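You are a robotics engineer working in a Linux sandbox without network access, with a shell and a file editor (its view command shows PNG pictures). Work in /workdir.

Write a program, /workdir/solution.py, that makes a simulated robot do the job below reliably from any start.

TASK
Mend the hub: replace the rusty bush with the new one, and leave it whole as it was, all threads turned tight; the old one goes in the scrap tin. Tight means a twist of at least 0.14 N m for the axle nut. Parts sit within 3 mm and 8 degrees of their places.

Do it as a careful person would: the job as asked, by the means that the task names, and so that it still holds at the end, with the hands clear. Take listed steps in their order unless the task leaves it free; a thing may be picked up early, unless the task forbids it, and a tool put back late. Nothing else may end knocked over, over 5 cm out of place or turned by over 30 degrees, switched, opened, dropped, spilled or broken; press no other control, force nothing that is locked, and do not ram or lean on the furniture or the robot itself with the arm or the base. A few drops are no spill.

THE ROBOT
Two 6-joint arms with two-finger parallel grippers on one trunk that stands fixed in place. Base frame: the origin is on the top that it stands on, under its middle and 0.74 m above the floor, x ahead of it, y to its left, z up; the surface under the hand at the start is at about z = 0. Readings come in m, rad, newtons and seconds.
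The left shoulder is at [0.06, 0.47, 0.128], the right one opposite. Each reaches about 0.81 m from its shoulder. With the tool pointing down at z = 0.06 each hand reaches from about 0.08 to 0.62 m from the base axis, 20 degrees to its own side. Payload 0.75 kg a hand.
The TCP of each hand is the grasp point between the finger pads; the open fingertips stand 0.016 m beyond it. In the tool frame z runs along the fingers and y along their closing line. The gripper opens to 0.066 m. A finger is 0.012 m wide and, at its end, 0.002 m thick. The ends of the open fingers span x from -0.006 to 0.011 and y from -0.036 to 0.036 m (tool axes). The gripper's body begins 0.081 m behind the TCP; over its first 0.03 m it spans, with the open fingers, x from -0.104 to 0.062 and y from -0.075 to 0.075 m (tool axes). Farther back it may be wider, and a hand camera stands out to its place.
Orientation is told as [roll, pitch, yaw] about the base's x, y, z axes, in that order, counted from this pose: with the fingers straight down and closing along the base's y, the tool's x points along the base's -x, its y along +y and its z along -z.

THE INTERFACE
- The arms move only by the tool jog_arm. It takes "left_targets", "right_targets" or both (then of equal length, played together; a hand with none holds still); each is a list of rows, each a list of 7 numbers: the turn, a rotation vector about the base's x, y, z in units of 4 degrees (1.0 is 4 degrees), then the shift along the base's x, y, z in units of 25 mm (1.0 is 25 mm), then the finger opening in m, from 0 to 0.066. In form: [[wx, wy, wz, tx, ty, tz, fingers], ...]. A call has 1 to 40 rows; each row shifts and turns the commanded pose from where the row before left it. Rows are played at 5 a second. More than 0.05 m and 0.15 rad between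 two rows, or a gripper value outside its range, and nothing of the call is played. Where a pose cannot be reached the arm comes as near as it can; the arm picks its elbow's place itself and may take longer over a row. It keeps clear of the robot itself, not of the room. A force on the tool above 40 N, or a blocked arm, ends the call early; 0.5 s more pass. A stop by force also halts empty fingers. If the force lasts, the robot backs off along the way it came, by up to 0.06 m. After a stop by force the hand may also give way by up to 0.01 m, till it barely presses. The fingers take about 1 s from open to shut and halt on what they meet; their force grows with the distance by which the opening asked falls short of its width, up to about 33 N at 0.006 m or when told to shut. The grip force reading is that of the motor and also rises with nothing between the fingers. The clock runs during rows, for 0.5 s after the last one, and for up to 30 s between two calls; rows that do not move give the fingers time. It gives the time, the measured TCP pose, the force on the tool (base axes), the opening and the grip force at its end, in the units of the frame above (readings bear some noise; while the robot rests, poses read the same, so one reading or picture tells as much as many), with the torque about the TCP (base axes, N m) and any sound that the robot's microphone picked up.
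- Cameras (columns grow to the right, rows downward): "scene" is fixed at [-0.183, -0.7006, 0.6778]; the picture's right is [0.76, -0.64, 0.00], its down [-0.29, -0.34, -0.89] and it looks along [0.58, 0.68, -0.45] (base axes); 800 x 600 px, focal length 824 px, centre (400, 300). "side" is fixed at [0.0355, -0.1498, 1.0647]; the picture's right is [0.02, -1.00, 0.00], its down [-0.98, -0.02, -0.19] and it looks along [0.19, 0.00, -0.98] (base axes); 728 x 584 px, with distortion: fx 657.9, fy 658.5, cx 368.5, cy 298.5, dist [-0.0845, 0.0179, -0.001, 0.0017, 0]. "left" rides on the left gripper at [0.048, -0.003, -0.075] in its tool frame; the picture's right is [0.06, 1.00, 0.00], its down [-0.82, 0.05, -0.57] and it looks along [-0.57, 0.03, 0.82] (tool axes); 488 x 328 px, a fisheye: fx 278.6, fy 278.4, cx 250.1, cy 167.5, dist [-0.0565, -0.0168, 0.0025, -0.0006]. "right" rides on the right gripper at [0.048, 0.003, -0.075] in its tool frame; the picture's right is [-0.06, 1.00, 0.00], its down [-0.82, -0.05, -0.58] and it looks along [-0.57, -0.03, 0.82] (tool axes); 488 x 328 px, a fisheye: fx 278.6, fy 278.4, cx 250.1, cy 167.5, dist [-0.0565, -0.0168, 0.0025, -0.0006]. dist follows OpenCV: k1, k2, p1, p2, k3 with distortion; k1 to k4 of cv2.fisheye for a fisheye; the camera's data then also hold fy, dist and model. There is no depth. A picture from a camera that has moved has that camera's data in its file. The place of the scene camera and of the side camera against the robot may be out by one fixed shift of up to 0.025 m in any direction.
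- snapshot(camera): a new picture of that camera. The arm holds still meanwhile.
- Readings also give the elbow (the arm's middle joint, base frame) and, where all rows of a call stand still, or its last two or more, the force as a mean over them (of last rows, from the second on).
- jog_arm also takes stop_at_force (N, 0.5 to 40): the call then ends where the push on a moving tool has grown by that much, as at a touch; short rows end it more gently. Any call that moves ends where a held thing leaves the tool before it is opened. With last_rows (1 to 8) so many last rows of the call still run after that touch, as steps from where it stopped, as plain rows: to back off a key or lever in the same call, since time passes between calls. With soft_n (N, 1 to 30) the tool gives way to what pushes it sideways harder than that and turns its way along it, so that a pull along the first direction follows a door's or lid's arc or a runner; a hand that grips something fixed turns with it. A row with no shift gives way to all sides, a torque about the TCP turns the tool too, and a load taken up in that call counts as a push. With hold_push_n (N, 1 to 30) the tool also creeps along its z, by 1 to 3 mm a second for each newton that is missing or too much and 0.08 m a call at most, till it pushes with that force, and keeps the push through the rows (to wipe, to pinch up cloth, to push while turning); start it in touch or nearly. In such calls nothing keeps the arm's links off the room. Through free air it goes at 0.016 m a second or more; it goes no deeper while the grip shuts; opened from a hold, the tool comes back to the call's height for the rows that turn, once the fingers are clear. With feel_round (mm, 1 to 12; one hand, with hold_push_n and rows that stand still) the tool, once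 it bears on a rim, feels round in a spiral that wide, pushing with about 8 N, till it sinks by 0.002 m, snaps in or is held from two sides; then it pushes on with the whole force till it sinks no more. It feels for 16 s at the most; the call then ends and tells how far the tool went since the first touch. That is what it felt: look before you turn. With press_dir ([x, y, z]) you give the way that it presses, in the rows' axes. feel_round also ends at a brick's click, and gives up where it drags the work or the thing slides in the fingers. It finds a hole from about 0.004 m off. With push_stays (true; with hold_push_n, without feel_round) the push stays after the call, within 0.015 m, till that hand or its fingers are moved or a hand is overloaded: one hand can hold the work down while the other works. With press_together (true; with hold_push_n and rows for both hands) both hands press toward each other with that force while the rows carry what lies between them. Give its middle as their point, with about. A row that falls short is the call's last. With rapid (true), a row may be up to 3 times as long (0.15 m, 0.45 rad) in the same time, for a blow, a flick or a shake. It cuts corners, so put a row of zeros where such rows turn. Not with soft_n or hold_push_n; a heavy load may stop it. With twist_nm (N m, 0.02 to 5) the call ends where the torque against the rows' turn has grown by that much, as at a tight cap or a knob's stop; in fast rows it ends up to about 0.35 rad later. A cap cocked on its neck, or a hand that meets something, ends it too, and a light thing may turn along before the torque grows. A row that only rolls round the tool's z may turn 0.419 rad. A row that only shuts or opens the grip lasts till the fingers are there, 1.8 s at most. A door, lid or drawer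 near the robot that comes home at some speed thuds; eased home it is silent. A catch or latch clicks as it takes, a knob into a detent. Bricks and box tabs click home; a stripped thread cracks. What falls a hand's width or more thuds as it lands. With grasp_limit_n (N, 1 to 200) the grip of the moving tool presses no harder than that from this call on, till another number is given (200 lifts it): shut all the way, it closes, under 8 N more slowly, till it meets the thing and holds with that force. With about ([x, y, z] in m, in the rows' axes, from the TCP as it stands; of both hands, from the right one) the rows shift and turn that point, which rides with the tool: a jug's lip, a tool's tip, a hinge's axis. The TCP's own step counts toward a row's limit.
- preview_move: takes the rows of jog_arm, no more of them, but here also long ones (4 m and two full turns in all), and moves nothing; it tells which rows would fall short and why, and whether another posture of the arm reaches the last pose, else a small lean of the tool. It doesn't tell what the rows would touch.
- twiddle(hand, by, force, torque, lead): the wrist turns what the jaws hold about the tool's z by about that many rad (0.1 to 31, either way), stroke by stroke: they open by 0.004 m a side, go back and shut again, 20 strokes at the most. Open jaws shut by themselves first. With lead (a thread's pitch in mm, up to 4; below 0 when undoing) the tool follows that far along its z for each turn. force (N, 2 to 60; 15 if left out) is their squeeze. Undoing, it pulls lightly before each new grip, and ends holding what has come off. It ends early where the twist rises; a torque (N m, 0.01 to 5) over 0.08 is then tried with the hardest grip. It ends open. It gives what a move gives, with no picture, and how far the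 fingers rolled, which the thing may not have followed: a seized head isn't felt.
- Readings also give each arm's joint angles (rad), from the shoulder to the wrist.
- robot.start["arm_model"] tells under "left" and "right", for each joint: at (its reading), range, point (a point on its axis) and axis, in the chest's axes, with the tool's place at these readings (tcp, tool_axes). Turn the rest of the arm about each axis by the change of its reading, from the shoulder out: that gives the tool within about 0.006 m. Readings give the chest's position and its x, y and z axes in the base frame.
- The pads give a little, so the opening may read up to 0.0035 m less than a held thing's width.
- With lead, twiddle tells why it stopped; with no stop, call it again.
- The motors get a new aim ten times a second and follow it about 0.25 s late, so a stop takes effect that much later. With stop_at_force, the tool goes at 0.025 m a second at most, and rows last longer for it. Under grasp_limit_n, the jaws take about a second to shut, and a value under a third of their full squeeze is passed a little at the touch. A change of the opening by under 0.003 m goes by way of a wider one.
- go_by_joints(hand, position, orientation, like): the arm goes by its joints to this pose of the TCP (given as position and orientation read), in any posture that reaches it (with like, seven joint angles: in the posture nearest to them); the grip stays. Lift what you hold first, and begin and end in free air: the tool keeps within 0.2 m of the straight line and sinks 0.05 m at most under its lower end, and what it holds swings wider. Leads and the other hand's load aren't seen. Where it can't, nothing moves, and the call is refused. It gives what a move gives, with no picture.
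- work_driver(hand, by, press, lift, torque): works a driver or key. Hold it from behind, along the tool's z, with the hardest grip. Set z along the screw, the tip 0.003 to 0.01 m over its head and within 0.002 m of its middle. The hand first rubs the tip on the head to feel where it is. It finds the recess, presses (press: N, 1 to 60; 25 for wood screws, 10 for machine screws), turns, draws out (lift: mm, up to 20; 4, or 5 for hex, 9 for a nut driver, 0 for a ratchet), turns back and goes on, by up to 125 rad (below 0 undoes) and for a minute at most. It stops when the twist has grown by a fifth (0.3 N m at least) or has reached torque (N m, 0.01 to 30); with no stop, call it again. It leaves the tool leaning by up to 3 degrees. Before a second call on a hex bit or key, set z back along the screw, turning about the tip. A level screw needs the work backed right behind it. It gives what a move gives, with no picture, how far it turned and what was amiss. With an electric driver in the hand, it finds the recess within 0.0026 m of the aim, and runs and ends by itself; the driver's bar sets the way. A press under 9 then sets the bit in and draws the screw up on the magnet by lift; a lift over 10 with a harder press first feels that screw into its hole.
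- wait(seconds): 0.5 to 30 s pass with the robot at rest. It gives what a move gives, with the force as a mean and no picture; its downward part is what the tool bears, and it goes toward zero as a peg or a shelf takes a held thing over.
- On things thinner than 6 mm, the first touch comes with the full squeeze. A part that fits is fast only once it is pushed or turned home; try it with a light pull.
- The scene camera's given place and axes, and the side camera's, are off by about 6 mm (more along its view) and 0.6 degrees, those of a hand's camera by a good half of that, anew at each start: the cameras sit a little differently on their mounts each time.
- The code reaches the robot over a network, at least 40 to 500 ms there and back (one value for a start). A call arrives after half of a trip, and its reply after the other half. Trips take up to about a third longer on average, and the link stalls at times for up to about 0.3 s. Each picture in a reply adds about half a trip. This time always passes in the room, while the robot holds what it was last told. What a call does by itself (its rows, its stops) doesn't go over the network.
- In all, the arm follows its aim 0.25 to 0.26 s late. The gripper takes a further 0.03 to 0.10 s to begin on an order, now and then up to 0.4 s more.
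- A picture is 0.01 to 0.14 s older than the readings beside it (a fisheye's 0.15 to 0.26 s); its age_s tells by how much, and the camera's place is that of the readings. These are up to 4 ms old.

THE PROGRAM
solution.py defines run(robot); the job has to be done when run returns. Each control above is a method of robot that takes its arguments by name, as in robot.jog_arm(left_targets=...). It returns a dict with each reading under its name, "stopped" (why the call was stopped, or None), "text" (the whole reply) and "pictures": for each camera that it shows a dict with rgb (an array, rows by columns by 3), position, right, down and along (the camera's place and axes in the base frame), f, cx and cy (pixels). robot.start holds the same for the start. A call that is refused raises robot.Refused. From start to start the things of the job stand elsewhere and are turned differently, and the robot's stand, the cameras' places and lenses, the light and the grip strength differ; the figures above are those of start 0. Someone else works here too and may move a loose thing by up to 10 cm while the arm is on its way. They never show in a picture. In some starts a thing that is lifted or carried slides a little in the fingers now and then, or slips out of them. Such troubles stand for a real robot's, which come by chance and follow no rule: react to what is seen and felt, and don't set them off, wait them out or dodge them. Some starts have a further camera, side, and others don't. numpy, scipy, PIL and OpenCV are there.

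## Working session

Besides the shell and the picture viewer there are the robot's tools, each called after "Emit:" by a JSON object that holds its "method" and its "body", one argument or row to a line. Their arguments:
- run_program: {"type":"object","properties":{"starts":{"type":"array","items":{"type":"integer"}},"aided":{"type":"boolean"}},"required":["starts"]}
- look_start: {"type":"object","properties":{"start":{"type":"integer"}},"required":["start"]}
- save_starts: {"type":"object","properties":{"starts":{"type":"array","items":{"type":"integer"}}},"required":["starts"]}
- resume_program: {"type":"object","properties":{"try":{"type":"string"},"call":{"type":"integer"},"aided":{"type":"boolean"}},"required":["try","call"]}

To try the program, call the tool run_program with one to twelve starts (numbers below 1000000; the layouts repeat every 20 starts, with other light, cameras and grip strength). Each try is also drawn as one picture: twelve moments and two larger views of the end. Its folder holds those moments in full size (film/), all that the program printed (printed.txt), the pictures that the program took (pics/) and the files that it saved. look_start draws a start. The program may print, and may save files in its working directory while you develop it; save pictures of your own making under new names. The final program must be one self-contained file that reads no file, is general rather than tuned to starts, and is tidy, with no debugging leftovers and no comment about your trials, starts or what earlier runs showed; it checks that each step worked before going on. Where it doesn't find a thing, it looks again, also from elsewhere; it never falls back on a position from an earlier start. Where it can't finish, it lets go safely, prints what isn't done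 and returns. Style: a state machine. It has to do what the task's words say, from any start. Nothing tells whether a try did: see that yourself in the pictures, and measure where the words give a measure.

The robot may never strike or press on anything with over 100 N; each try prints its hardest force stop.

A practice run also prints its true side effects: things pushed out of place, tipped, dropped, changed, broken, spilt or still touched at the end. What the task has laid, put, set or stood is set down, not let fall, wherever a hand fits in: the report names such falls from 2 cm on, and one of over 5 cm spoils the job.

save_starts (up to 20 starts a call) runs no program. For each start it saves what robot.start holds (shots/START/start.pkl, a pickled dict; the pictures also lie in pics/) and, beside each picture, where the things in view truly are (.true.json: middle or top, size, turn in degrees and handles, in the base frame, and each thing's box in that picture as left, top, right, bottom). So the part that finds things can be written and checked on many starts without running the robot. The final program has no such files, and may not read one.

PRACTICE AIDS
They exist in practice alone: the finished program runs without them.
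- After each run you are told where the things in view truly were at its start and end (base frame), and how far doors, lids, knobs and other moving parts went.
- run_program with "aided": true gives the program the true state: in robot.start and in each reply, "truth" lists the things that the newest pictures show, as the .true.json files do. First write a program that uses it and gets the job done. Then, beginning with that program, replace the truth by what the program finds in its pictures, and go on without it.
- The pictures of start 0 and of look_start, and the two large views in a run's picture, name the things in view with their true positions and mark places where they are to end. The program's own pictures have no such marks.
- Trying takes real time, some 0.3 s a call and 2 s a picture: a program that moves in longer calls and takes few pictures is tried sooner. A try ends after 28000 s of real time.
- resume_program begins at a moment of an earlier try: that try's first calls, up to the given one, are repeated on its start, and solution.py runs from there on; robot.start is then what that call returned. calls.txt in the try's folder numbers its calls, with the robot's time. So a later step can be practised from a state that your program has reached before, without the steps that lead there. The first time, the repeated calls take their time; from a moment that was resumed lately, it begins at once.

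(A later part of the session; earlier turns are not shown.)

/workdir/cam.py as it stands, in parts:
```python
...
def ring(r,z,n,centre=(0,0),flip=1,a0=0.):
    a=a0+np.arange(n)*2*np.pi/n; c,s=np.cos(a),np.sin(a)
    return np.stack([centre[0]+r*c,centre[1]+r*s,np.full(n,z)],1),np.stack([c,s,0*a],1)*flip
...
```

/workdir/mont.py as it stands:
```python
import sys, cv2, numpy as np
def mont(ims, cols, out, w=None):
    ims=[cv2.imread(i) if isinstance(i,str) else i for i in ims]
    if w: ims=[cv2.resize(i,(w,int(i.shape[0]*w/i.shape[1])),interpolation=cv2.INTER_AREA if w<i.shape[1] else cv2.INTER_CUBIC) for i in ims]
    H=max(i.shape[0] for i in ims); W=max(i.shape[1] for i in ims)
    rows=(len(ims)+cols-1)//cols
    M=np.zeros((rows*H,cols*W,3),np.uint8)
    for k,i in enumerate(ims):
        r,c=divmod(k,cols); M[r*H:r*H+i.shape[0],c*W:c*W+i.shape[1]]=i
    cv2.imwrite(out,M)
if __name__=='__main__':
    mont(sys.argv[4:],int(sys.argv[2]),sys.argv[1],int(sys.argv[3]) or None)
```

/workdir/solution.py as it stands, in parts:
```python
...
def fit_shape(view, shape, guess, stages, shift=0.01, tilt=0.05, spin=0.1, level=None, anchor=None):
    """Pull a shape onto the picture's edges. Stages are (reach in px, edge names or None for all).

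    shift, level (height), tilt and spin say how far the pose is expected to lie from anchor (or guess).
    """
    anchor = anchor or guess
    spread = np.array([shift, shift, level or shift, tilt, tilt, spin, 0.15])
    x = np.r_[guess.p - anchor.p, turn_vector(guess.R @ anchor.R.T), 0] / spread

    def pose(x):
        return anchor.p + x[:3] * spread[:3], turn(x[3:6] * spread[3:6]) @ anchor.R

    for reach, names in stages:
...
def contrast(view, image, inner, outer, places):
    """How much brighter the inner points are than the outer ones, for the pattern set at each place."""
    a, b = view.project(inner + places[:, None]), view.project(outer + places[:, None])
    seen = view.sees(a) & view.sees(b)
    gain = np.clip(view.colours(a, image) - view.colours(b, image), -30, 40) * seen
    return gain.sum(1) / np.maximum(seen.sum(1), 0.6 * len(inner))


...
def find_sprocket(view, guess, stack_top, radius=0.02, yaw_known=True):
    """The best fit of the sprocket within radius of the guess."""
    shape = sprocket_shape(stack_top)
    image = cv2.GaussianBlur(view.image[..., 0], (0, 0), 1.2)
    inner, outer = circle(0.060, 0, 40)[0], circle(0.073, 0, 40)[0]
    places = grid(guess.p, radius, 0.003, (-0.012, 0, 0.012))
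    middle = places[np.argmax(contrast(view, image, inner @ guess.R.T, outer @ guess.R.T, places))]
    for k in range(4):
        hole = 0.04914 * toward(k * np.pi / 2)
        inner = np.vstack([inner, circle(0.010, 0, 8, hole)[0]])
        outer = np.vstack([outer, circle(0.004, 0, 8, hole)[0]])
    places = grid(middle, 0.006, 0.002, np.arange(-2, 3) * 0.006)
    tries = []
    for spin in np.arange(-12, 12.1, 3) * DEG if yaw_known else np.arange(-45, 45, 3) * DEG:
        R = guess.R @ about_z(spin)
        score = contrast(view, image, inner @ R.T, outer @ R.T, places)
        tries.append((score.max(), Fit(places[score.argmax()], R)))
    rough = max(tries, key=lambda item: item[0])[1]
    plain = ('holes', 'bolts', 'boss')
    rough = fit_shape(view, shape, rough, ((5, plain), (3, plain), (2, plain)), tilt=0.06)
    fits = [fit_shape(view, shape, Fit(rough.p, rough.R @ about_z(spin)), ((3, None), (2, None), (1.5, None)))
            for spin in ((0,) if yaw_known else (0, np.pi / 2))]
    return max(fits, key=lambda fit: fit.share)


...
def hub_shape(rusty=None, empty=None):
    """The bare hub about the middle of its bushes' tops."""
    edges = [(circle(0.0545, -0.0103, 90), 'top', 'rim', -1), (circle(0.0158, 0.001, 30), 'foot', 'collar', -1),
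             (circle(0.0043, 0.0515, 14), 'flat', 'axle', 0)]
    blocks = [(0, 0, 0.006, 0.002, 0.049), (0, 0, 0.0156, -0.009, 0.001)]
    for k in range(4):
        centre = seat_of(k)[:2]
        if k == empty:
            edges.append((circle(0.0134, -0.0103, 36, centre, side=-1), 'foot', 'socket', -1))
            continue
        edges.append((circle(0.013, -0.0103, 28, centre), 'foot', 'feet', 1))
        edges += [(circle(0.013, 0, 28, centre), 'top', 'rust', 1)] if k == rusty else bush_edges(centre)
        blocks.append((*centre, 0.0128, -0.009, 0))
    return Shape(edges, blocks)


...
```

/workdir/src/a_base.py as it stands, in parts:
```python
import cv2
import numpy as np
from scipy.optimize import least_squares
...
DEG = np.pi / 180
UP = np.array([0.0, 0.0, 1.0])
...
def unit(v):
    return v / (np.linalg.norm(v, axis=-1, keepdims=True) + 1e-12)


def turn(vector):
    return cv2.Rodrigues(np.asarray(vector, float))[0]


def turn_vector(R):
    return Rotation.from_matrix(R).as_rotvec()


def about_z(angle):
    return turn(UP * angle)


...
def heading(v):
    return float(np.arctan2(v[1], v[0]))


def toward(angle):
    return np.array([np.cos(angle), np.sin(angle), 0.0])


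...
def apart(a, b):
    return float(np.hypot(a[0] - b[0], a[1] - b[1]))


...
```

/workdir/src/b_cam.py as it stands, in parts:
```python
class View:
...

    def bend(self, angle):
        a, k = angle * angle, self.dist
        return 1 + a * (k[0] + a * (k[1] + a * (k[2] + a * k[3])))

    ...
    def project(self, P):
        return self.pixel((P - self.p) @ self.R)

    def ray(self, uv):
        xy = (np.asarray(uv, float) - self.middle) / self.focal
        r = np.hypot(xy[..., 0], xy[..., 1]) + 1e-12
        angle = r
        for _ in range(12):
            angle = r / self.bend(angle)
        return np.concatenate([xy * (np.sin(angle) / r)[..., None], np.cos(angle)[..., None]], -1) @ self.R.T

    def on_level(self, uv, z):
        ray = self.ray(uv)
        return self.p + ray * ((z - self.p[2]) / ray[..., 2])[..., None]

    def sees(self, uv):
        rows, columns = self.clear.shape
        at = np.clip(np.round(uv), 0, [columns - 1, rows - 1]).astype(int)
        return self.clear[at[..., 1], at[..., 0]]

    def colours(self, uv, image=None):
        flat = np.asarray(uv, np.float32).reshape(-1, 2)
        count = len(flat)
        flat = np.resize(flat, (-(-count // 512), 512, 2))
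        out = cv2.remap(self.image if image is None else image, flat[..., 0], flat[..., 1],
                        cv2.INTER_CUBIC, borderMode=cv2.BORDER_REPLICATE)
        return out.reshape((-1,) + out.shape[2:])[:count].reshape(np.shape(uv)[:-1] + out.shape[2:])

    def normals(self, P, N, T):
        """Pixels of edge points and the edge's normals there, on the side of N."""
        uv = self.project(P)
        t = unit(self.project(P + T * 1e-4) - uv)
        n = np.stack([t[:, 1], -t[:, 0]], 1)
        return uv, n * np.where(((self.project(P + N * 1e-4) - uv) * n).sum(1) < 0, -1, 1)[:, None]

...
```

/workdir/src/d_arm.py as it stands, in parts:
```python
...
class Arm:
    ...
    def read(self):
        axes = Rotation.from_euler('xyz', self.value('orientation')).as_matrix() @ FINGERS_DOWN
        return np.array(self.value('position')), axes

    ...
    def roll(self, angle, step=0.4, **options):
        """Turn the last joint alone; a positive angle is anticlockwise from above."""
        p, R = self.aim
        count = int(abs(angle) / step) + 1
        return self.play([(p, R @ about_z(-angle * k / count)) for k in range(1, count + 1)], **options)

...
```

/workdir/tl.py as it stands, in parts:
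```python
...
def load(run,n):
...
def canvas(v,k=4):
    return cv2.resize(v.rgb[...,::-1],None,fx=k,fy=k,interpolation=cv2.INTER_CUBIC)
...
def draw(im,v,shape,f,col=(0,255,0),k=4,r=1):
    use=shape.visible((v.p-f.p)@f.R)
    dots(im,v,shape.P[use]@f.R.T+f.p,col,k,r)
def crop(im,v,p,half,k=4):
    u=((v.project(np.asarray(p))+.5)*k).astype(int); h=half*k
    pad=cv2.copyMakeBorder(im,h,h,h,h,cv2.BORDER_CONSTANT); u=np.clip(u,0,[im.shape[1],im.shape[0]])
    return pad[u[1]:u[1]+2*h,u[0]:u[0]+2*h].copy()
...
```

View /workdir/v/a.png

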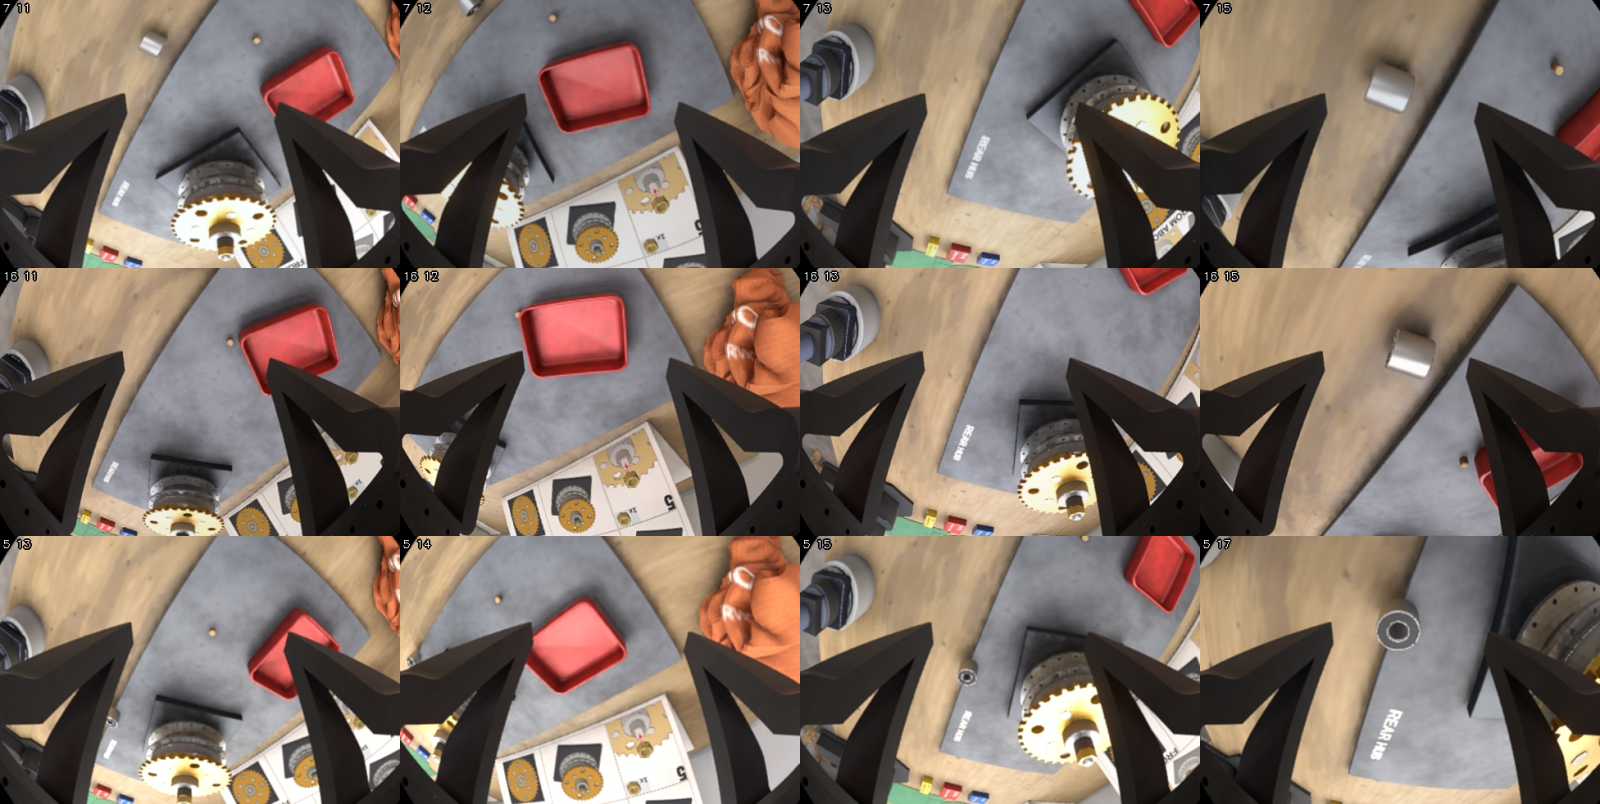

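```bash
cd /workdir && cat > src/c_models.py <<'E'


BOARD = 0.012
HUB_TOP = 0.092
BUSH_TOP = 0.102
PLATE = 0.110
BOSS_TOP = 0.125
NUT_SEAT = 0.139
NUT_FREE = 0.1465
AXLE_TOP = 0.154
PIN_CIRCLE = 0.03625


def circle(radius, z, count, centre=(0, 0), first=0.0, side=1):
    """Points, normals and tangents of a level circle; side -1 makes it a hole."""
    a = first + np.arange(count) * 2 * np.pi / count
    N = np.stack([np.cos(a), np.sin(a), 0 * a], 1)
    return N * radius + [centre[0], centre[1], z], N * side, np.cross(UP, N)


def polygon(corners, shares):
    step = np.roll(corners, -1, 0) - corners
    T = np.tile(unit(step), (len(shares), 1))
    return np.concatenate([corners + step * share for share in shares]), np.cross(T, UP), T


def hexagon(radius, z, centre=(0, 0), shares=(0.2, 0.4, 0.6, 0.8)):
    return polygon(circle(radius, z, 6, centre)[0], shares)


def wall(radius, height, count=60):
    """Upright lines down a wall."""
    rings = [circle(radius, -depth, count) for depth in np.arange(0.002, height - 0.001, 0.0022)]
    P, N = (np.concatenate([ring[k] for ring in rings]) for k in (0, 1))
    return P, N, np.tile(UP, (len(P), 1))


class Shape:
    """The edges of a thing in its own frame, each as (points, kind, name, polarity).

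    The kind tells when an edge shows: 'flat' with the top face, 'top' where the wall below it faces away, 'foot' where
    the wall above it faces the camera, 'rim' in either case, 'side' as an outline, 'corner' as an outline or crease.
    Polarity 1 means brighter along the normal. Blocks are upright cylinders (x, y, radius, low, high) that hide edges.
    """

    def __init__(self, edges, blocks=()):
        self.P, self.N, self.T = (np.concatenate([edge[0][k] for edge in edges]) for k in range(3))
        self.kind, self.name, self.sign = (np.concatenate([[edge[k]] * len(edge[0][0]) for edge in edges])
                                           for k in (1, 2, 3))
        self.kinds = [self.kind == kind for kind in ('flat', 'top', 'foot', 'rim', 'side', 'corner')]
        self.blocks = blocks

    def visible(self, eye):
        sight = eye - self.P
        above, facing = unit(sight)[:, 2] > 0.25, (unit(sight) * self.N).sum(1)
        slant = np.linalg.norm(unit(sight)[:, :2], axis=1)
        ok = np.select(self.kinds, [above, above & (facing < 0.05), facing > 0.05, above | (facing > 0.05),
                                    (np.abs(facing) < 0.053 * slant) & (slant > 0.3),
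                                    (facing > -0.45 * slant) & (slant > 0.3)], False)
        for x, y, radius, low, high in self.blocks:
            for z in np.linspace(low, high, 8):
                Q = self.P + sight * ((z - self.P[:, 2]) / sight[:, 2])[:, None]
                ok &= (z < self.P[:, 2] + 0.002) | (np.hypot(Q[:, 0] - x, Q[:, 1] - y) > radius)
        return ok


def seat_of(k):
    return PIN_CIRCLE * toward((k + 0.5) * np.pi / 2)


def sprocket_shape(stack=AXLE_TOP - PLATE):
    """The sprocket about the middle of its plate's top, under an axle that stands so far over it."""
    corners = [radius * toward(2.46 * DEG + k * 2 * np.pi / 34 + width / 2 / radius) for k in range(34)
               for radius, width in ((0.06414, -0.0055), (0.069, -0.0039), (0.069, 0.0039), (0.06414, 0.0055))]
    edges = [(polygon(np.array(corners), (0.5,)), 'top', 'teeth', 0),
             (circle(0.0205, 0.015, 36), 'top', 'boss', 0), (circle(0.0205, 0, 36), 'foot', 'boss', 0)]
    for k in range(4):
        edges.append((circle(0.007, 0, 12, 0.04914 * toward(k * np.pi / 2), side=-1), 'top', 'holes', 0))
        edges.append((hexagon(0.00658, 0.0017, seat_of(k), (0.35, 0.65)), 'flat', 'bolts', 0))
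    return Shape(edges, [(0, 0, 0.0204, 0.001, 0.015), (0, 0, 0.012, 0.015, stack)])


def bush_face(centre=(0, 0)):
    return [(circle(0.0114, 0, 28, centre), 'flat', 'rings', 1),
            (circle(0.00665, 0, 16, centre, side=-1), 'flat', 'rings', 1),
            (circle(0.00525, 0, 14, centre, side=-1), 'flat', 'bores', -1)]


def hub_shape(rusty=None, empty=None):
    """The bare hub about the middle of its bushes' tops."""
    edges = [(circle(0.0545, -0.0103, 90), 'top', 'rim', -1), (circle(0.0158, 0.001, 30), 'foot', 'collar', -1),
             (circle(0.0043, 0.0515, 14), 'flat', 'axle', 0)]
    blocks = [(0, 0, 0.006, 0.002, 0.049), (0, 0, 0.0156, -0.009, 0.001)]
    for k in range(4):
        centre = seat_of(k)[:2]
        if k == empty:
            edges.append((circle(0.0134, -0.0103, 36, centre, side=-1), 'foot', 'socket', -1))
            continue
        edges.append((circle(0.013, -0.0103, 28, centre), 'foot', 'feet', 1))
        edges += [(circle(0.013, 0, 28, centre), 'top', 'rust', 1)] if k == rusty else bush_face(centre)
        blocks.append((*centre, 0.0128, -0.009, 0))
    return Shape(edges, blocks)


def round_shape(radius, height, face):
    return Shape([(circle(radius, -height, 30), 'foot', 'foot', 0), (wall(radius, height), 'side', 'side', 0)] + face)


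def nut_shape():
    return Shape([(hexagon(0.01097, 0), 'rim', 'rim', 0), (hexagon(0.01097, -0.011), 'foot', 'foot', 0),
                  (wall(0.01097, 0.011, 6), 'corner', 'side', 0), (circle(0.0063, 0, 20, side=-1), 'flat', 'bores', -1)])


def spacer_shape():
    return round_shape(0.011, 0.014, [(circle(0.011, 0, 30), 'rim', 'rim', 0),
                                      (circle(0.0068, 0, 24, side=-1), 'flat', 'bores', -1)])


def bush_shape(rusty):
    face = [(circle(0.00525, 0, 14, side=-1), 'flat', 'bores', 0)] if rusty else bush_face()
    return round_shape(0.013, 0.024, [(circle(0.013, 0, 30), 'rim', 'rim', 0)] + face)


class Fit:
    """A thing's pose, with the share of its visible edge points that a picture bears out, and their count."""

    def __init__(self, p, R, share=0.0, count=0):
        self.p, self.R, self.share, self.count = np.array(p, float), R, share, count

    @property
    def yaw(self):
        return heading(self.R[:, 0])

    @property
    def tilt(self):
        return float(np.arccos(np.clip(self.R[2, 2], -1, 1)))

    def place(self, points):
        return points @ self.R.T + self.p


def outline(view, shape, fit, use):
    return view.normals(fit.place(shape.P[use]), shape.N[use] @ fit.R.T, shape.T[use] @ fit.R.T)


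def fit_shape(view, shape, guess, stages, shift=0.01, tilt=0.05, spin=0.1, level=None, anchor=None):
    """Pull a shape onto the picture's edges. Stages are (reach in px, edge names or None for all).

    shift, level (height), tilt and spin say how far the pose is expected to lie from anchor (or guess).
    """
    anchor = anchor or guess
    spread = np.array([shift, shift, level or shift, tilt, tilt, spin, 0.15])
    x = np.r_[guess.p - anchor.p, turn_vector(guess.R @ anchor.R.T), 0] / spread

    def pose(x):
        return Fit(anchor.p + x[:3] * spread[:3], turn(x[3:6] * spread[3:6]) @ anchor.R)

    for reach, names in stages:
        fit = pose(x)
        use = shape.visible((view.p - fit.p) @ fit.R) & view.sees(view.project(fit.place(shape.P)))
        if names:
            use &= np.isin(shape.name, names)
        if use.sum() < 8:
            return fit
        uv, n = outline(view, shape, fit, use)
        offset, strength, polarity = view.edges(uv, n, reach, shape.sign[use])
        seen, ok = uv + n * offset[:, None], strength > 2.5
        weight = ok * np.sqrt(np.minimum(strength / 10, 1))

        def miss(x):
            return ((view.project(pose(x).place(shape.P[use])) - seen) * n).sum(1) + x[6] * spread[6] * polarity

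        scale = max(0.4, reach / 4)
        for _ in range(5):
            r = miss(x)
            J = np.stack([(miss(x + step) - r) / 1e-3 for step in np.eye(7) * 1e-3], 1)
            w = weight ** 2 / (1 + (r / scale) ** 2) / (2 * scale) ** 2
            x = x - np.linalg.solve(J.T @ (J * w[:, None]) + np.eye(7), J.T @ (w * r) + x)
    fit = pose(x)
    fit.share, fit.count = float(np.mean(ok & (np.abs(miss(x)) < 0.7))), int(use.sum())
    return fit


def slide(view, shape, guess, reach, step=1):
    """The guess, shifted at its height by up to reach px to where the edges' directions suit it best, and that score."""
    uv, n = outline(view, shape, guess, shape.visible((view.p - guess.p) @ guess.R))
    shifts = np.arange(-reach, reach + 1, step)
    rows, columns = view.clear.shape
    u = np.clip(np.round(uv[:, 0]).astype(int)[:, None, None] + shifts[None, None], 0, columns - 1)
    v = np.clip(np.round(uv[:, 1]).astype(int)[:, None, None] + shifts[None, :, None], 0, rows - 1)
    score = np.tensordot((n[:, 0] - 1j * n[:, 1]) ** 2, view.grain[v, u], 1).real / len(uv)
    row, column = np.unravel_index(score.argmax(), score.shape)
    p = view.on_level(view.project(guess.p) + shifts[[column, row]], guess.p[2])
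    return Fit(p, guess.R, score.max())


def best(fits):
    return max(fits, key=lambda fit: fit.share)


def contrast(view, image, inner, outer, places):
    """How much brighter the inner points are than the outer ones, for the pattern set at each place."""
    a, b = view.project(inner + places[:, None]), view.project(outer + places[:, None])
    seen = view.sees(a) & view.sees(b)
    gain = np.clip(view.colours(a, image) - view.colours(b, image), -30, 40) * seen
    return gain.sum(1) / np.maximum(seen.sum(1), 0.6 * len(inner))


def grid(centre, half, step, heights=(0.0,)):
    axis = np.arange(-half, half + step / 2, step)
    return np.stack(np.meshgrid(axis, axis, heights), -1).reshape(-1, 3) + centre


def find_sprocket(view, guess, shape, radius=0.02, yaw_known=True):
    """The best fit of the sprocket within radius of the guess."""
    image = cv2.GaussianBlur(view.image[..., 0], (0, 0), 1.2)
    inner, outer = circle(0.060, 0, 40)[0], circle(0.073, 0, 40)[0]
    places = grid(guess.p, radius, 0.003, (-0.012, 0, 0.012))
    middle = places[np.argmax(contrast(view, image, inner @ guess.R.T, outer @ guess.R.T, places))]
    for k in range(4):
        hole = 0.04914 * toward(k * np.pi / 2)
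        inner = np.vstack([inner, circle(0.010, 0, 8, hole)[0]])
        outer = np.vstack([outer, circle(0.004, 0, 8, hole)[0]])
    places = grid(middle, 0.006, 0.002, np.arange(-2, 3) * 0.006)
    tries = []
    for spin in np.arange(-12, 12.1, 3) * DEG if yaw_known else np.arange(-45, 45, 3) * DEG:
        R = guess.R @ about_z(spin)
        score = contrast(view, image, inner @ R.T, outer @ R.T, places)
        tries.append(Fit(places[score.argmax()], R, score.max()))
    plain = ('holes', 'bolts', 'boss')
    rough = fit_shape(view, shape, best(tries), ((5, plain), (3, plain), (2, plain)), tilt=0.06)
    return best(fit_shape(view, shape, Fit(rough.p, rough.R @ about_z(spin)), ((3, None), (2, None), (1.5, None)))
                for spin in ((0,) if yaw_known else (0, np.pi / 2)))
E
python3 - <<'E'
s=open('/workdir/src/b_cam.py').read()
s=s.replace('''    def bend(self, angle):''','''    @cached_property
    def grain(self):
        """The edges' directions as complex numbers with the angle doubled; faint edges give small ones."""
        image = cv2.GaussianBlur(self.image, (0, 0), 0.8)
        slope = (cv2.Sobel(image, -1, 1, 0) + 1j * cv2.Sobel(image, -1, 0, 1)) / 8
        return ((slope ** 2).mean(2) / ((np.abs(slope) ** 2).mean(2) + 9) * self.clear).astype(np.complex64)

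    def bend(self, angle):''')
open('/workdir/src/b_cam.py','w').write(s)
s=open('/workdir/src/a_base.py').read()
s=s.replace('import cv2\n','from functools import cached_property\n\nimport cv2\n')
open('/workdir/src/a_base.py','w').write(s)
E
cat > src/c_parts.py <<'E'


FINE = ((3, None), (2, None), (1.5, None))


class Part:
    """A loose part. Its frame lies in the middle of its top face; pose is where it was last known to be."""

    def __init__(self, name, shape, width, height, depth, period=None):
        self.name, self.shape, self.width, self.height, self.depth, self.period = name, shape, width, height, depth, period
        self.pose = None

    def middle(self, fit):
        return fit.p - fit.R[:, 2] * self.height / 2

    def level(self, fit):
        """The height of what it rests on."""
        return self.middle(fit)[2] - (self.width if fit.tilt > 1 else self.height) / 2

    def standing(self, spot, yaw):
        return Fit(spot + UP * self.height, about_z(yaw))

    def lying(self, spot, yaw, eye):
        """On its side, with the top face toward the eye."""
        yaw += np.pi * ((eye - spot) @ toward(yaw) < 0)
        R = about_z(yaw) @ turn([0, np.pi / 2, 0]) @ about_z(np.pi / 2)
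        return Fit(spot + UP * self.width / 2 + R[:, 2] * self.height / 2, R)

    def stances(self, spot, eye):
        yaws = np.arange(0, self.period, 15 * DEG) if self.period else [0.0]
        return ([self.standing(spot, yaw) for yaw in yaws]
                + [self.lying(spot, yaw, eye) for yaw in np.arange(0, np.pi, 15 * DEG)])

    def refine(self, view, guess, level=0.005):
        return fit_shape(view, self.shape, guess, FINE, shift=0.005, level=level, tilt=0.015, spin=0.15)

    def scan(self, view, level, centre, radius, count=6):
        """The likeliest poses of the part, standing or lying, on a level within radius of centre."""
        rows, columns = view.clear.shape
        tiles = np.stack(np.meshgrid(np.arange(20, columns, 40), np.arange(20, rows, 40)), -1).reshape(-1, 2)
        found = []
        for tile in tiles[view.ray(tiles)[:, 2] < -0.45]:
            spot = view.on_level(tile, level)
            if (apart(spot, centre) < radius + 0.1 * np.linalg.norm(spot - view.p)
                    and view.clear[tile[1] - 20:tile[1] + 20, tile[0] - 20:tile[0] + 20].any()):
                found += [slide(view, self.shape, guess, 20, 2) for guess in self.stances(spot, view.p)]
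        chosen = []
        for fit in sorted(found, key=lambda fit: -fit.share):
            if len(chosen) < count and apart(fit.p, centre) < radius and all(
                    apart(fit.p, other.p) > 0.01 or abs(fit.tilt - other.tilt) > 1 for other in chosen):
                chosen.append(fit)
        return [self.refine(view, slide(view, self.shape, fit, 3)) for fit in chosen]
E
cat > t.py <<'E'
from tl import *
parts=dict(bush=Part('bush',bush_shape(False),.026,.024,.009),nut=Part('nut',nut_shape(),.019,.011,.008,np.pi/3),spacer=Part('spacer',spacer_shape(),.022,.014,.01))
ims=[]
for s in (7,16,5,8,10,19):
    r=f'015_start{s}'; n=len(glob.glob(f'runs/{r}/snap*.pkl'))
    T=pickle.load(open(f'shots/{s}/T.pkl','rb')); c=np.array(T['bush']['centre'])
    for k in range(n-5,n):
        v=load(r,k); t=time.time(); P=parts['bush']
        F=P.scan(v,0.006,np.array([.3,.1,0]),0.3)
        print(s,k,'vis' if v.sees(v.project(c)) else '---',f'{time.time()-t:.1f}',' | '.join((f'{np.round((P.middle(f)-c)*1000,1)}' if apart(P.middle(f),c)<.025 else '')+f"{'L' if f.tilt>1 else 'U'} {f.share:.2f} {slide(v,P.shape,f,0).share:.2f}" for f in F[:4]))
        if k>=n-2:
            f=best(F); im=canvas(v); draw(im,v,P.shape,f); ims.append(crop(im,v,P.middle(f),38))
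mont(ims,6,'v/a.png',260)
E
python3 t.py
```

```text
7 11 vis 0.9 U 0.30 0.56 | U 0.32 0.66 | L 0.32 0.35 | [-3.7 -1.  -1.1]L 0.75 0.64
7 12 vis 0.7 L 0.62 0.47 | U 0.48 0.29 | L 0.44 0.43 | L 0.44 0.45
7 13 --- 0.9 L 0.60 0.34 | L 0.44 0.33 | L 0.32 0.45 | L 0.50 0.36
7 14 vis 1.1 [-4.  -2.7 -2.6]L 0.75 0.52 | [-3.8 -0.6  0.4]L 0.40 0.50 | [-6.8  2.1  3.9]L 0.56 0.49 | [ -1.8 -21.5   6.6]L 0.20 0.36
7 15 vis 1.2 [-3.8  3.   7.4]L 0.46 0.39 | [ -3.2 -23.6   1.5]L 0.14 0.40 | [-3.  -1.  -0.7]L 0.40 0.44 | [-6.3  1.3  5.6]L 0.50 0.38
16 11 --- 1.0 L 0.34 0.10 | L 0.47 0.45 | L 0.44 0.27 | L 0.69 0.35
16 12 --- 0.9 L 0.54 0.49 | L 0.26 0.40 | L 0.38 0.39 | L 0.58 0.42
16 13 --- 1.0 U 0.41 0.38 | L 0.60 0.48 | L 0.40 0.35 | L 0.32 0.45
16 14 vis 1.0 [6.  5.4 2.7]L 0.42 0.55 | [ 13.4 -15.9   2.3]L 0.20 0.54 | [7.  5.6 0.9]L 0.42 0.43 | L 0.54 0.40
16 15 vis 1.1 [5.7 4.3 3.3]L 0.54 0.50 | [ 13.6 -16.4   6.1]L 0.22 0.43 | [ 8.5 -9.1  6.2]L 0.50 0.40 | L 0.35 0.36
5 13 vis 1.0 U 0.32 0.53 | L 0.60 0.42 | L 0.38 0.40 | L 0.56 0.30
5 14 --- 0.9 L 0.52 0.48 | L 0.35 0.38 | U 0.30 0.49 | L 0.47 0.42
5 15 vis 0.9 U 0.41 0.67 | L 0.30 0.39 | [-2.4 -6.  -3.8]U 0.78 0.44 | [-3.5 -2.9 -3.5]L 0.48 0.39
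5 16 vis 0.9 [ 0.  -3.3 -1.4]U 0.86 0.68 | [ 3.7 -9.  -7.1]L 0.44 0.38 | [ 2.3 -8.3 -7. ]L 0.52 0.41 | L 0.30 0.36
5 17 vis 1.0 [ 0.9 -2.7 -1.5]U 0.85 0.80 | [ 3.1 -9.2 -8.1]L 0.52 0.54 | [  4.5  -9.5 -10.3]L 0.44 0.46 | [-0.3 -6.1 -7. ]L 0.30 0.16
8 11 --- 1.0 L 0.39 0.42 | L 0.44 0.33 | L 0.58 0.42 | L 0.28 0.27
8 12 vis 0.9 [ 1.6 -0.6  2.9]U 0.69 0.56 | L 0.54 0.52 | [1.9 0.  3. ]L 0.49 0.49 | U 0.34 0.48
8 13 vis 1.0 [ 0.9 -2.   3. ]U 0.79 0.71 | U 0.35 0.53 | L 0.30 0.38 | L 0.60 0.18
8 14 vis 1.0 [ 0.3 -0.9  1.9]U 0.84 0.63 | L 0.65 0.52 | L 0.50 0.47 | [-6.4 12.5  4.1]L 0.57 0.38
8 15 vis 1.0 [ 0.7 -1.1  0.9]U 0.87 0.80 | [-0.1  1.4  1.6]L 0.41 0.33 | [-1.9  2.   4.9]L 0.40 0.38 | [-0.9 -6.   5.2]L 0.35 0.38
10 13 --- 0.9 U 0.38 0.61 | U 0.31 0.60 | L 1.00 0.40 | L 0.30 0.38
10 14 --- 0.8 L 0.65 0.52 | U 0.34 0.51 | L 0.36 0.44 | L 0.49 0.44
10 15 --- 0.8 L 0.67 0.35 | L 0.31 0.32 | L 0.62 0.35 | L 0.52 0.30
10 16 vis 1.1 [-3.1 -0.9  3.2]U 0.91 0.73 | L 0.31 0.25 | [-0.5 -3.6  0.6]L 0.48 0.37 | [-13.8  18.9   5.6]L 0.44 0.41
10 17 vis 1.2 [-2.1 -1.1  1.5]U 0.82 0.79 | L 0.54 0.43 | [-3.1  1.4  2.4]L 0.48 0.27 | L 0.58 0.34
19 13 vis 1.1 [ 2.2 -2.4 -4. ]U 0.77 0.53 | U 0.37 0.67 | U 0.46 0.60 | [  0.6 -24.1  -3.3]L 0.43 0.42
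19 14 vis 0.9 L 0.50 0.55 | [ 1.5 -4.8 -3.7]U 0.78 0.42 | L 0.56 0.37 | U 0.38 0.52
19 15 vis 0.9 [ 0.2  1.9 -0.8]U 0.88 0.68 | L 0.38 0.36 | U 0.33 0.50 | U 0.37 0.50
19 16 vis 1.1 [0.1 3.3 0. ]U 0.83 0.70 | U 0.57 0.54 | [-3.7 -4.2 -9.9]L 0.52 0.48 | [ 3.6 -3.3 -7.8]L 0.48 0.38
19 17 vis 1.2 [ 0.7  3.2 -4.7]U 0.58 0.75 | [ 1.4 -2.1 -7.3]L 0.42 0.52 | [ 3.5  1.7 -7.3]L 0.38 0.45 | [ 0.5  1.5 -7.5]L 0.28 0.36
```

View /workdir/v/a.png

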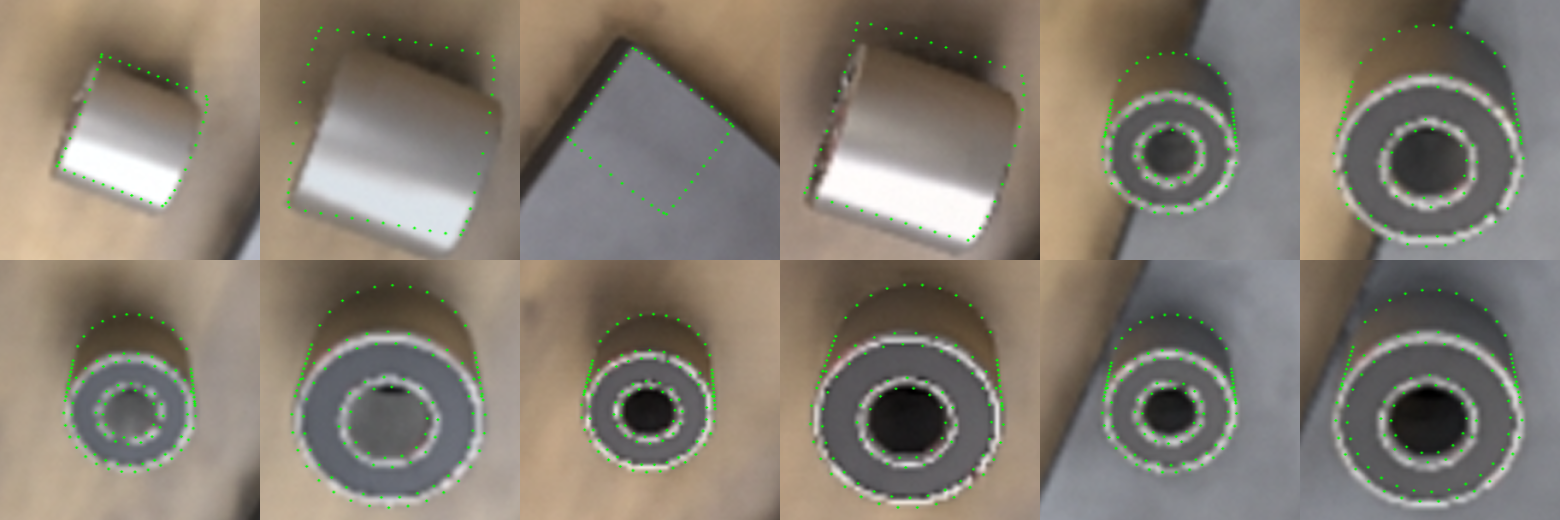

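```bash
cd /workdir && python3 - <<'E'
s=open('src/c_models.py').read()
a=s.index('def wall('); b=s.index('def seat_of')
s=s[:a]+'''class Shape:
    """The edges of a thing in its own frame, each as (points, kind, name, polarity).

    The kind tells when an edge shows: 'flat' with the top face, 'top' where the wall below it faces away, 'foot' where
    the wall above it faces the camera, 'rim' in either case. Polarity 1 means brighter along the normal.
    Blocks are upright cylinders (x, y, radius, low, high) that hide edges.
    """

    def __init__(self, edges, blocks=()):
        self.P, self.N, self.T = (np.concatenate([edge[0][k] for edge in edges]) for k in range(3))
        self.kind, self.name, self.sign = (np.concatenate([[edge[k]] * len(edge[0][0]) for edge in edges])
                                           for k in (1, 2, 3))
        self.kinds = [self.kind == kind for kind in ('flat', 'top', 'foot', 'rim')]
        self.blocks = blocks

    def visible(self, eye):
        sight = unit(eye - self.P)
        above, facing = sight[:, 2] > 0.25, (sight * self.N).sum(1) > 0.05
        ok = np.select(self.kinds, [above, above & ~facing, facing, above | facing], False)
        for x, y, radius, low, high in self.blocks:
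            for z in np.linspace(low, high, 8):
                Q = self.P + sight * ((z - self.P[:, 2]) / sight[:, 2])[:, None]
                ok &= (z < self.P[:, 2] + 0.002) | (np.hypot(Q[:, 0] - x, Q[:, 1] - y) > radius)
        return ok


'''+s[b:]
a=s.index('def round_shape('); b=s.index('class Fit:')
s=s[:a]+'''def barrel_shape(radius, height, face):
    """A part on its side: its ends, and the streaks that light draws along its wall."""
    streaks = [circle(radius, -depth, 24) for depth in np.linspace(0.2, 0.8, 4) * height]
    return Shape([((P, N, np.tile(UP, (len(P), 1))), 'foot', 'wall', 0) for P, N, _ in streaks]
                 + [(circle(radius, -height, 36), 'foot', 'foot', 0)] + face)


'''+s[b:]
s=s.replace('''    uv, n = outline(view, shape, guess, shape.visible((view.p - guess.p) @ guess.R))
''','''    use = shape.visible((view.p - guess.p) @ guess.R)
    uv, n = outline(view, shape, guess, use)
''').replace('''    score = np.tensordot((n[:, 0] - 1j * n[:, 1]) ** 2, view.grain[v, u], 1).real / len(uv)
''','''    agreement = (((n[:, 0] - 1j * n[:, 1]) ** 2)[:, None, None] * view.grain[v, u]).real
    groups = [shape.name[use] == name for name in np.unique(shape.name[use])]
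    scores = np.array([agreement[group].mean(0) for group in groups])
    score = (scores.mean(0) + scores.min(0)) / 2
''')
open('src/c_models.py','w').write(s)
E
cat > src/c_parts.py <<'E'


FINE = ((3, None), (2, None), (1.5, None))


class Part:
    """A loose part. Its frame lies in the middle of its top face; pose is where it was last known to be."""

    def __init__(self, name, face, width, height, depth, period=None):
        self.name, self.width, self.height, self.depth, self.period = name, width, height, depth, period
        self.shape, self.barrel = Shape(face), barrel_shape(width / 2, height, face[:1])
        self.pose = None

    def middle(self, fit):
        return fit.p - fit.R[:, 2] * self.height / 2

    def standing(self, spot, yaw=0.0):
        return Fit(spot + UP * self.height, about_z(yaw))

    def lying(self, spot, yaw, eye):
        """On its side, with the top face toward the eye."""
        yaw += np.pi * ((eye - spot) @ toward(yaw) < 0)
        R = about_z(yaw) @ turn([0, np.pi / 2, 0]) @ about_z(np.pi / 2)
        return Fit(spot + UP * self.width / 2 + R[:, 2] * self.height / 2, R)

    def locate(self, view, guess, radius, heights=(-0.006, 0, 0.006), spins=None):
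        """The best fit of its face within radius of the guess."""
        reach = int(radius / np.linalg.norm(guess.p - view.p) * view.focal[0]) + 1
        if spins is None:
            spins = np.arange(0, self.period, 12 * DEG) if self.period and guess.tilt < 1 else [0.0]
        sight = guess.p - view.p
        rough = [best(slide(view, self.shape, Fit(guess.p + sight * height / sight[2], guess.R @ about_z(spin)), reach)
                      for spin in spins) for height in heights]
        return best(fit_shape(view, self.shape, fit, FINE, shift=0.005, tilt=0.015, spin=0.15) for fit in rough)

    def scan(self, view, level, centre, radius, count=4):
        """The likeliest standing and lying poses of the part on a level within radius of centre."""
        rows, columns = view.clear.shape
        tiles = np.stack(np.meshgrid(np.arange(20, columns, 40), np.arange(20, rows, 40)), -1).reshape(-1, 2)
        standing, lying = [], []
        for tile in tiles[view.ray(tiles)[:, 2] < -0.45]:
            spot = view.on_level(tile, level)
            if (apart(spot, centre) < radius + 0.1 * np.linalg.norm(spot - view.p)
                    and view.clear[tile[1] - 20:tile[1] + 20, tile[0] - 20:tile[0] + 20].any()):
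                standing.append(slide(view, self.shape, self.standing(spot), 20))
                lying += [slide(view, self.barrel, self.lying(spot, yaw, view.p), 20, 2)
                          for yaw in np.arange(0, np.pi, 15 * DEG)]
        standing, lying = (distinct([fit for fit in fits if apart(fit.p, centre) < radius], count)
                           for fits in (standing, lying))
        return [self.locate(view, fit, 0.002) for fit in standing], lying


def distinct(fits, count):
    """The best fits that lie apart from each other."""
    chosen = []
    for fit in sorted(fits, key=lambda fit: -fit.share):
        if len(chosen) < count and all(apart(fit.p, other.p) > 0.015 for other in chosen):
            chosen.append(fit)
    return chosen


def make_parts():
    rim = (circle(0.013, 0, 36), 'rim', 'rim', 0)
    nut = [(hexagon(0.01097, 0, shares=np.linspace(0.2, 0.8, 6)), 'rim', 'rim', 0),
           (circle(0.0063, 0, 24, side=-1), 'flat', 'bores', -1)]
    spacer = [(circle(0.011, 0, 36), 'rim', 'rim', 0), (circle(0.0068, 0, 24, side=-1), 'flat', 'bores', -1)]
    return (Part('axle nut', nut, 0.019, 0.011, 0.008, np.pi / 3), Part('spacer', spacer, 0.022, 0.014, 0.010),
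            Part('rusty bush', [rim, (circle(0.00525, 0, 16, side=-1), 'flat', 'bores', 0)], 0.026, 0.024, 0.008),
            Part('new bush', [rim] + bush_face(), 0.026, 0.024, 0.010))
E
cat > t.py <<'E'
from tl import *
nut,spacer,old,P=make_parts()
ims=[]
for s in (7,16,5,8,10,19):
    r=f'015_start{s}'; n=len(glob.glob(f'runs/{r}/snap*.pkl'))
    T=pickle.load(open(f'shots/{s}/T.pkl','rb')); c=np.array(T['bush']['centre'])
    for k in range(n-5,n):
        v=load(r,k); t=time.time()
        U,L=P.scan(v,0.006,np.array([.3,.1,0]),0.3)
        g=lambda F:' | '.join((f'{np.round((P.middle(f)-c)*1000,1)}' if apart(P.middle(f),c)<.025 else '')+f"{f.share:.2f}"+(f' y{heading(f.R[:,2])/DEG:.0f}' if f.tilt>1 and apart(P.middle(f),c)<.025  else '') for f in F[:3])
        print(s,k,'vis' if v.sees(v.project(c)) else '---',f'{time.time()-t:.1f}','U',g(U),'    L',g(L))
E
python3 t.py
```

```text
7 11 vis 1.2 U 0.40 | 0.45 | 0.28     L [-3.7  2.   6. ]0.56 y0 | 0.41 | [-2.4  4.4  6. ]0.35 y165
7 12 vis 1.2 U 0.57 | 0.60 | 0.34     L 0.39 | 0.36 | 0.33
7 13 --- 1.1 U 0.30 | 0.38 | 0.19     L 0.27 | 0.25 | 0.25
7 14 vis 2.0 U 0.37 | 0.28 | 0.24     L [-5.1  0.7  6. ]0.50 y180 | [-6.1  2.3  6. ]0.47 y15 | 0.24
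7 15 vis 1.3 U 0.39 | 0.20 | 0.20     L [-4.3 -2.8  6. ]0.47 y180 | [-1.3 -4.8  6. ]0.38 y15 | [-13.3  17.5   6. ]0.23 y30
16 11 --- 1.3 U 0.49 | 0.35 | 0.28     L 0.32 | 0.30 | 0.29
16 12 --- 1.3 U 0.33 | 0.32 | 0.45     L 0.38 | 0.37 | 0.32
16 13 --- 1.2 U 0.59 | 0.46 | 0.39     L 0.27 | 0.26 | 0.22
16 14 vis 1.1 U 0.28 | [-2.6 22.3  3.3]0.43 | 0.27     L [5.4 7.1 6. ]0.53 y-165 | [-4.9 20.1  6. ]0.32 y45 | 0.28
16 15 vis 1.2 U [-2.3 19.7 -3.7]0.35 | [15.6 -8.9  1.6]0.21 | 0.34     L [5.9 3.2 6. ]0.46 y-165 | [ 11.3 -11.9   6. ]0.28 y-165 | [ 3.6 10.   6. ]0.26 y45
5 13 vis 1.2 U 0.39 | 0.36 | 0.26     L 0.34 | 0.32 | 0.30
5 14 --- 1.0 U 0.37 | 0.40 | 0.40     L 0.42 | 0.39 | 0.33
5 15 vis 1.1 U 0.56 | [-2.5 -4.3 -1.5]0.76 | 0.24     L 0.35 | [-6.4 -8.2 -5. ]0.32 y165 | 0.31
5 16 vis 1.2 U [ 0.1 -3.1 -1. ]0.96 | 0.31 | 0.28     L [ 1.5 -8.1 -5. ]0.37 y-165 | [ 2.7 -6.3 -5. ]0.33 y30 | [ 0.5 -3.5 -5. ]0.27 y105
5 17 vis 1.2 U [ 0.9 -2.5 -1.1]0.83 | 0.32 | 0.21     L [ 1.9 -7.7 -5. ]0.38 y-165 | [ 4.5 -8.3 -5. ]0.32 y30 | [ 0.9 -3.5 -5. ]0.27 y105
8 11 --- 1.2 U 0.53 | 0.38 | [-2.5 24.7 11.7]0.39     L 0.33 | [ 0.8 18.4  7. ]0.32 y0 | 0.30
8 12 vis 1.0 U 0.35 | [ 0.5 -3.3 -0.5]0.74 | 0.35     L [1. 3. 7.]0.44 y75 | 0.37 | 0.36
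8 13 vis 1.0 U 0.37 | [ 0.8 -2.1  1.2]0.76 | 0.51     L 0.33 | 0.33 | 0.29
8 14 vis 1.1 U [-0.7  2.2  9. ]0.86 | 0.28 | 0.40     L [-0.5 -2.7  7. ]0.37 y-165 | [3.3 0.2 7. ]0.35 y45 | 0.30
8 15 vis 1.1 U [ 0.7 -1.   0.9]0.86 | 0.27 | 0.37     L [ 2.8 -0.4  7. ]0.30 y45 | [-0.3 -4.9  7. ]0.28 y180 | [-2.2  1.9  7. ]0.25 y120
10 13 --- 1.1 U 0.45 | 0.49 | 0.48     L 0.35 | 0.29 | 0.28
10 14 --- 1.1 U 0.46 | 0.37 | 0.34     L 0.34 | 0.34 | 0.34
10 15 --- 1.1 U 0.56 | 0.30 | 0.39     L 0.27 | 0.24 | 0.24
10 16 vis 1.3 U [-3.8  1.3  8.5]0.96 | 0.39 | 0.44     L [-2.8 -2.4  7. ]0.35 y15 | [-12.5  17.8   7. ]0.32 y30 | 0.31
10 17 vis 1.4 U [-2.1 -1.1  1.4]0.81 | 0.41 | 0.38     L [-1.  -2.9  7. ]0.32 y15 | [-3.9  2.3  7. ]0.29 y105 | [-3.5 -4.4  7. ]0.26 y180
19 13 vis 1.4 U 0.51 | 0.49 | [ 2.  -1.  -2.1]0.81     L [-1.6 -2.8 -5. ]0.40 y180 | [ 1.7 -1.5 -5. ]0.38 y15 | 0.33
19 14 vis 1.0 U [ -0.7 -14.  -12.1]0.84 | 0.31 | 0.38     L [-2.  -5.9 -5. ]0.42 y165 | 0.39 | 0.37
19 15 vis 1.0 U [ 0.2  1.9 -0.1]0.94 | 0.45 | 0.53     L [-1.6 -0.3 -5. ]0.37 y180 | [-0.7  1.9 -5. ]0.33 y45 | 0.27
19 16 vis 1.1 U 0.72 | [0.1 3.5 0.8]0.95 | 0.37     L [ 1.7 -0.3 -5. ]0.35 y-150 | 0.32 | [ 3.3  0.1 -5. ]0.30 y75
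19 17 vis 1.1 U [-0.   4.6  0.9]0.90 | 0.30 | 0.46     L [ 0.6  2.5 -5. ]0.36 y-150 | [ 5.1 -0.9 -5. ]0.31 y45 | [ 1.4  3.5 -5. ]0.29 y135
```

```bash
cd /workdir && cat > t.py <<'E'
from tl import *
nut,spacer,old,P=make_parts()
ims=[]
for s,k in ((10,16),(8,14),(19,14)):
    v=load(f'015_start{s}',k); T=pickle.load(open(f'shots/{s}/T.pkl','rb')); c=np.array(T['bush']['centre'])
    U,L=P.scan(v,0.006,c,0.03); f=best(U)
    for h in (-.015,-.01,-.005,0,.005,.01):
        g=P.locate(v,f,0.002,heights=(h,)); print(s,h,np.round((P.middle(g)-c)*1000,1),round(g.share,2),np.round(turn_vector(g.R)/DEG,1))
        if h in(-.01,0):
            im=canvas(v,8); draw(im,v,P.shape,g,k=8); ims.append(crop(im,v,g.p,22,8))
mont(ims,6,'v/a.png',260)
E
python3 t.py
```

```text
10 -0.015 [-2.6 -2.2 -0.2] 0.87 [-0.2  0.1 11.1]
10 -0.01 [-2.7 -2.   0.5] 0.88 [-0.2  0.1 11.1]
10 -0.005 [-2.7 -1.8  0.9] 0.9 [-0.1  0.2 11.1]
10 0 [-2.9 -1.2  2.2] 0.89 [0.  0.2 5.7]
10 0.005 [-4.3  2.5 11.4] 0.98 [-0.1  0.1  3.3]
10 0.01 [-5.3  5.  17.7] 0.93 [-0.   0.2  6.3]
8 -0.015 [ 0.7 -2.  -0.7] 0.8 [-0.1 -0.1  9.8]
8 -0.01 [ 0.5 -1.6  0.4] 0.84 [-0.1 -0.1  9.8]
8 -0.005 [ 0.5 -1.4  0.9] 0.86 [ 0.  -0.1  9.6]
8 0 [ 0.1 -0.3  3.4] 0.85 [ 0.1 -0.1 17.9]
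8 0.005 [-1.   3.1 11. ] 0.9 [ 0.1 -0.1 22.7]
8 0.01 [-1.7  5.3 16.3] 0.9 [-0.  -0.1 22.1]
19 -0.015 [ -5.  -29.9 -26.8] 0.72 [0. 0. 0.]
19 -0.01 [ -3.7 -24.7 -22. ] 0.79 [0.1 0.  0. ]
19 -0.005 [ -2.5 -20.1 -17.7] 0.87 [0.1 0.  0. ]
19 0 [ -0.3 -12.  -10.5] 0.82 [-0.   0.1  0. ]
19 0.005 [ 0.9 -7.6 -6.2] 0.85 [0.  0.1 0. ]
19 0.01 [ 2.2 -2.7 -1.5] 0.82 [0.1 0.  0. ]
```

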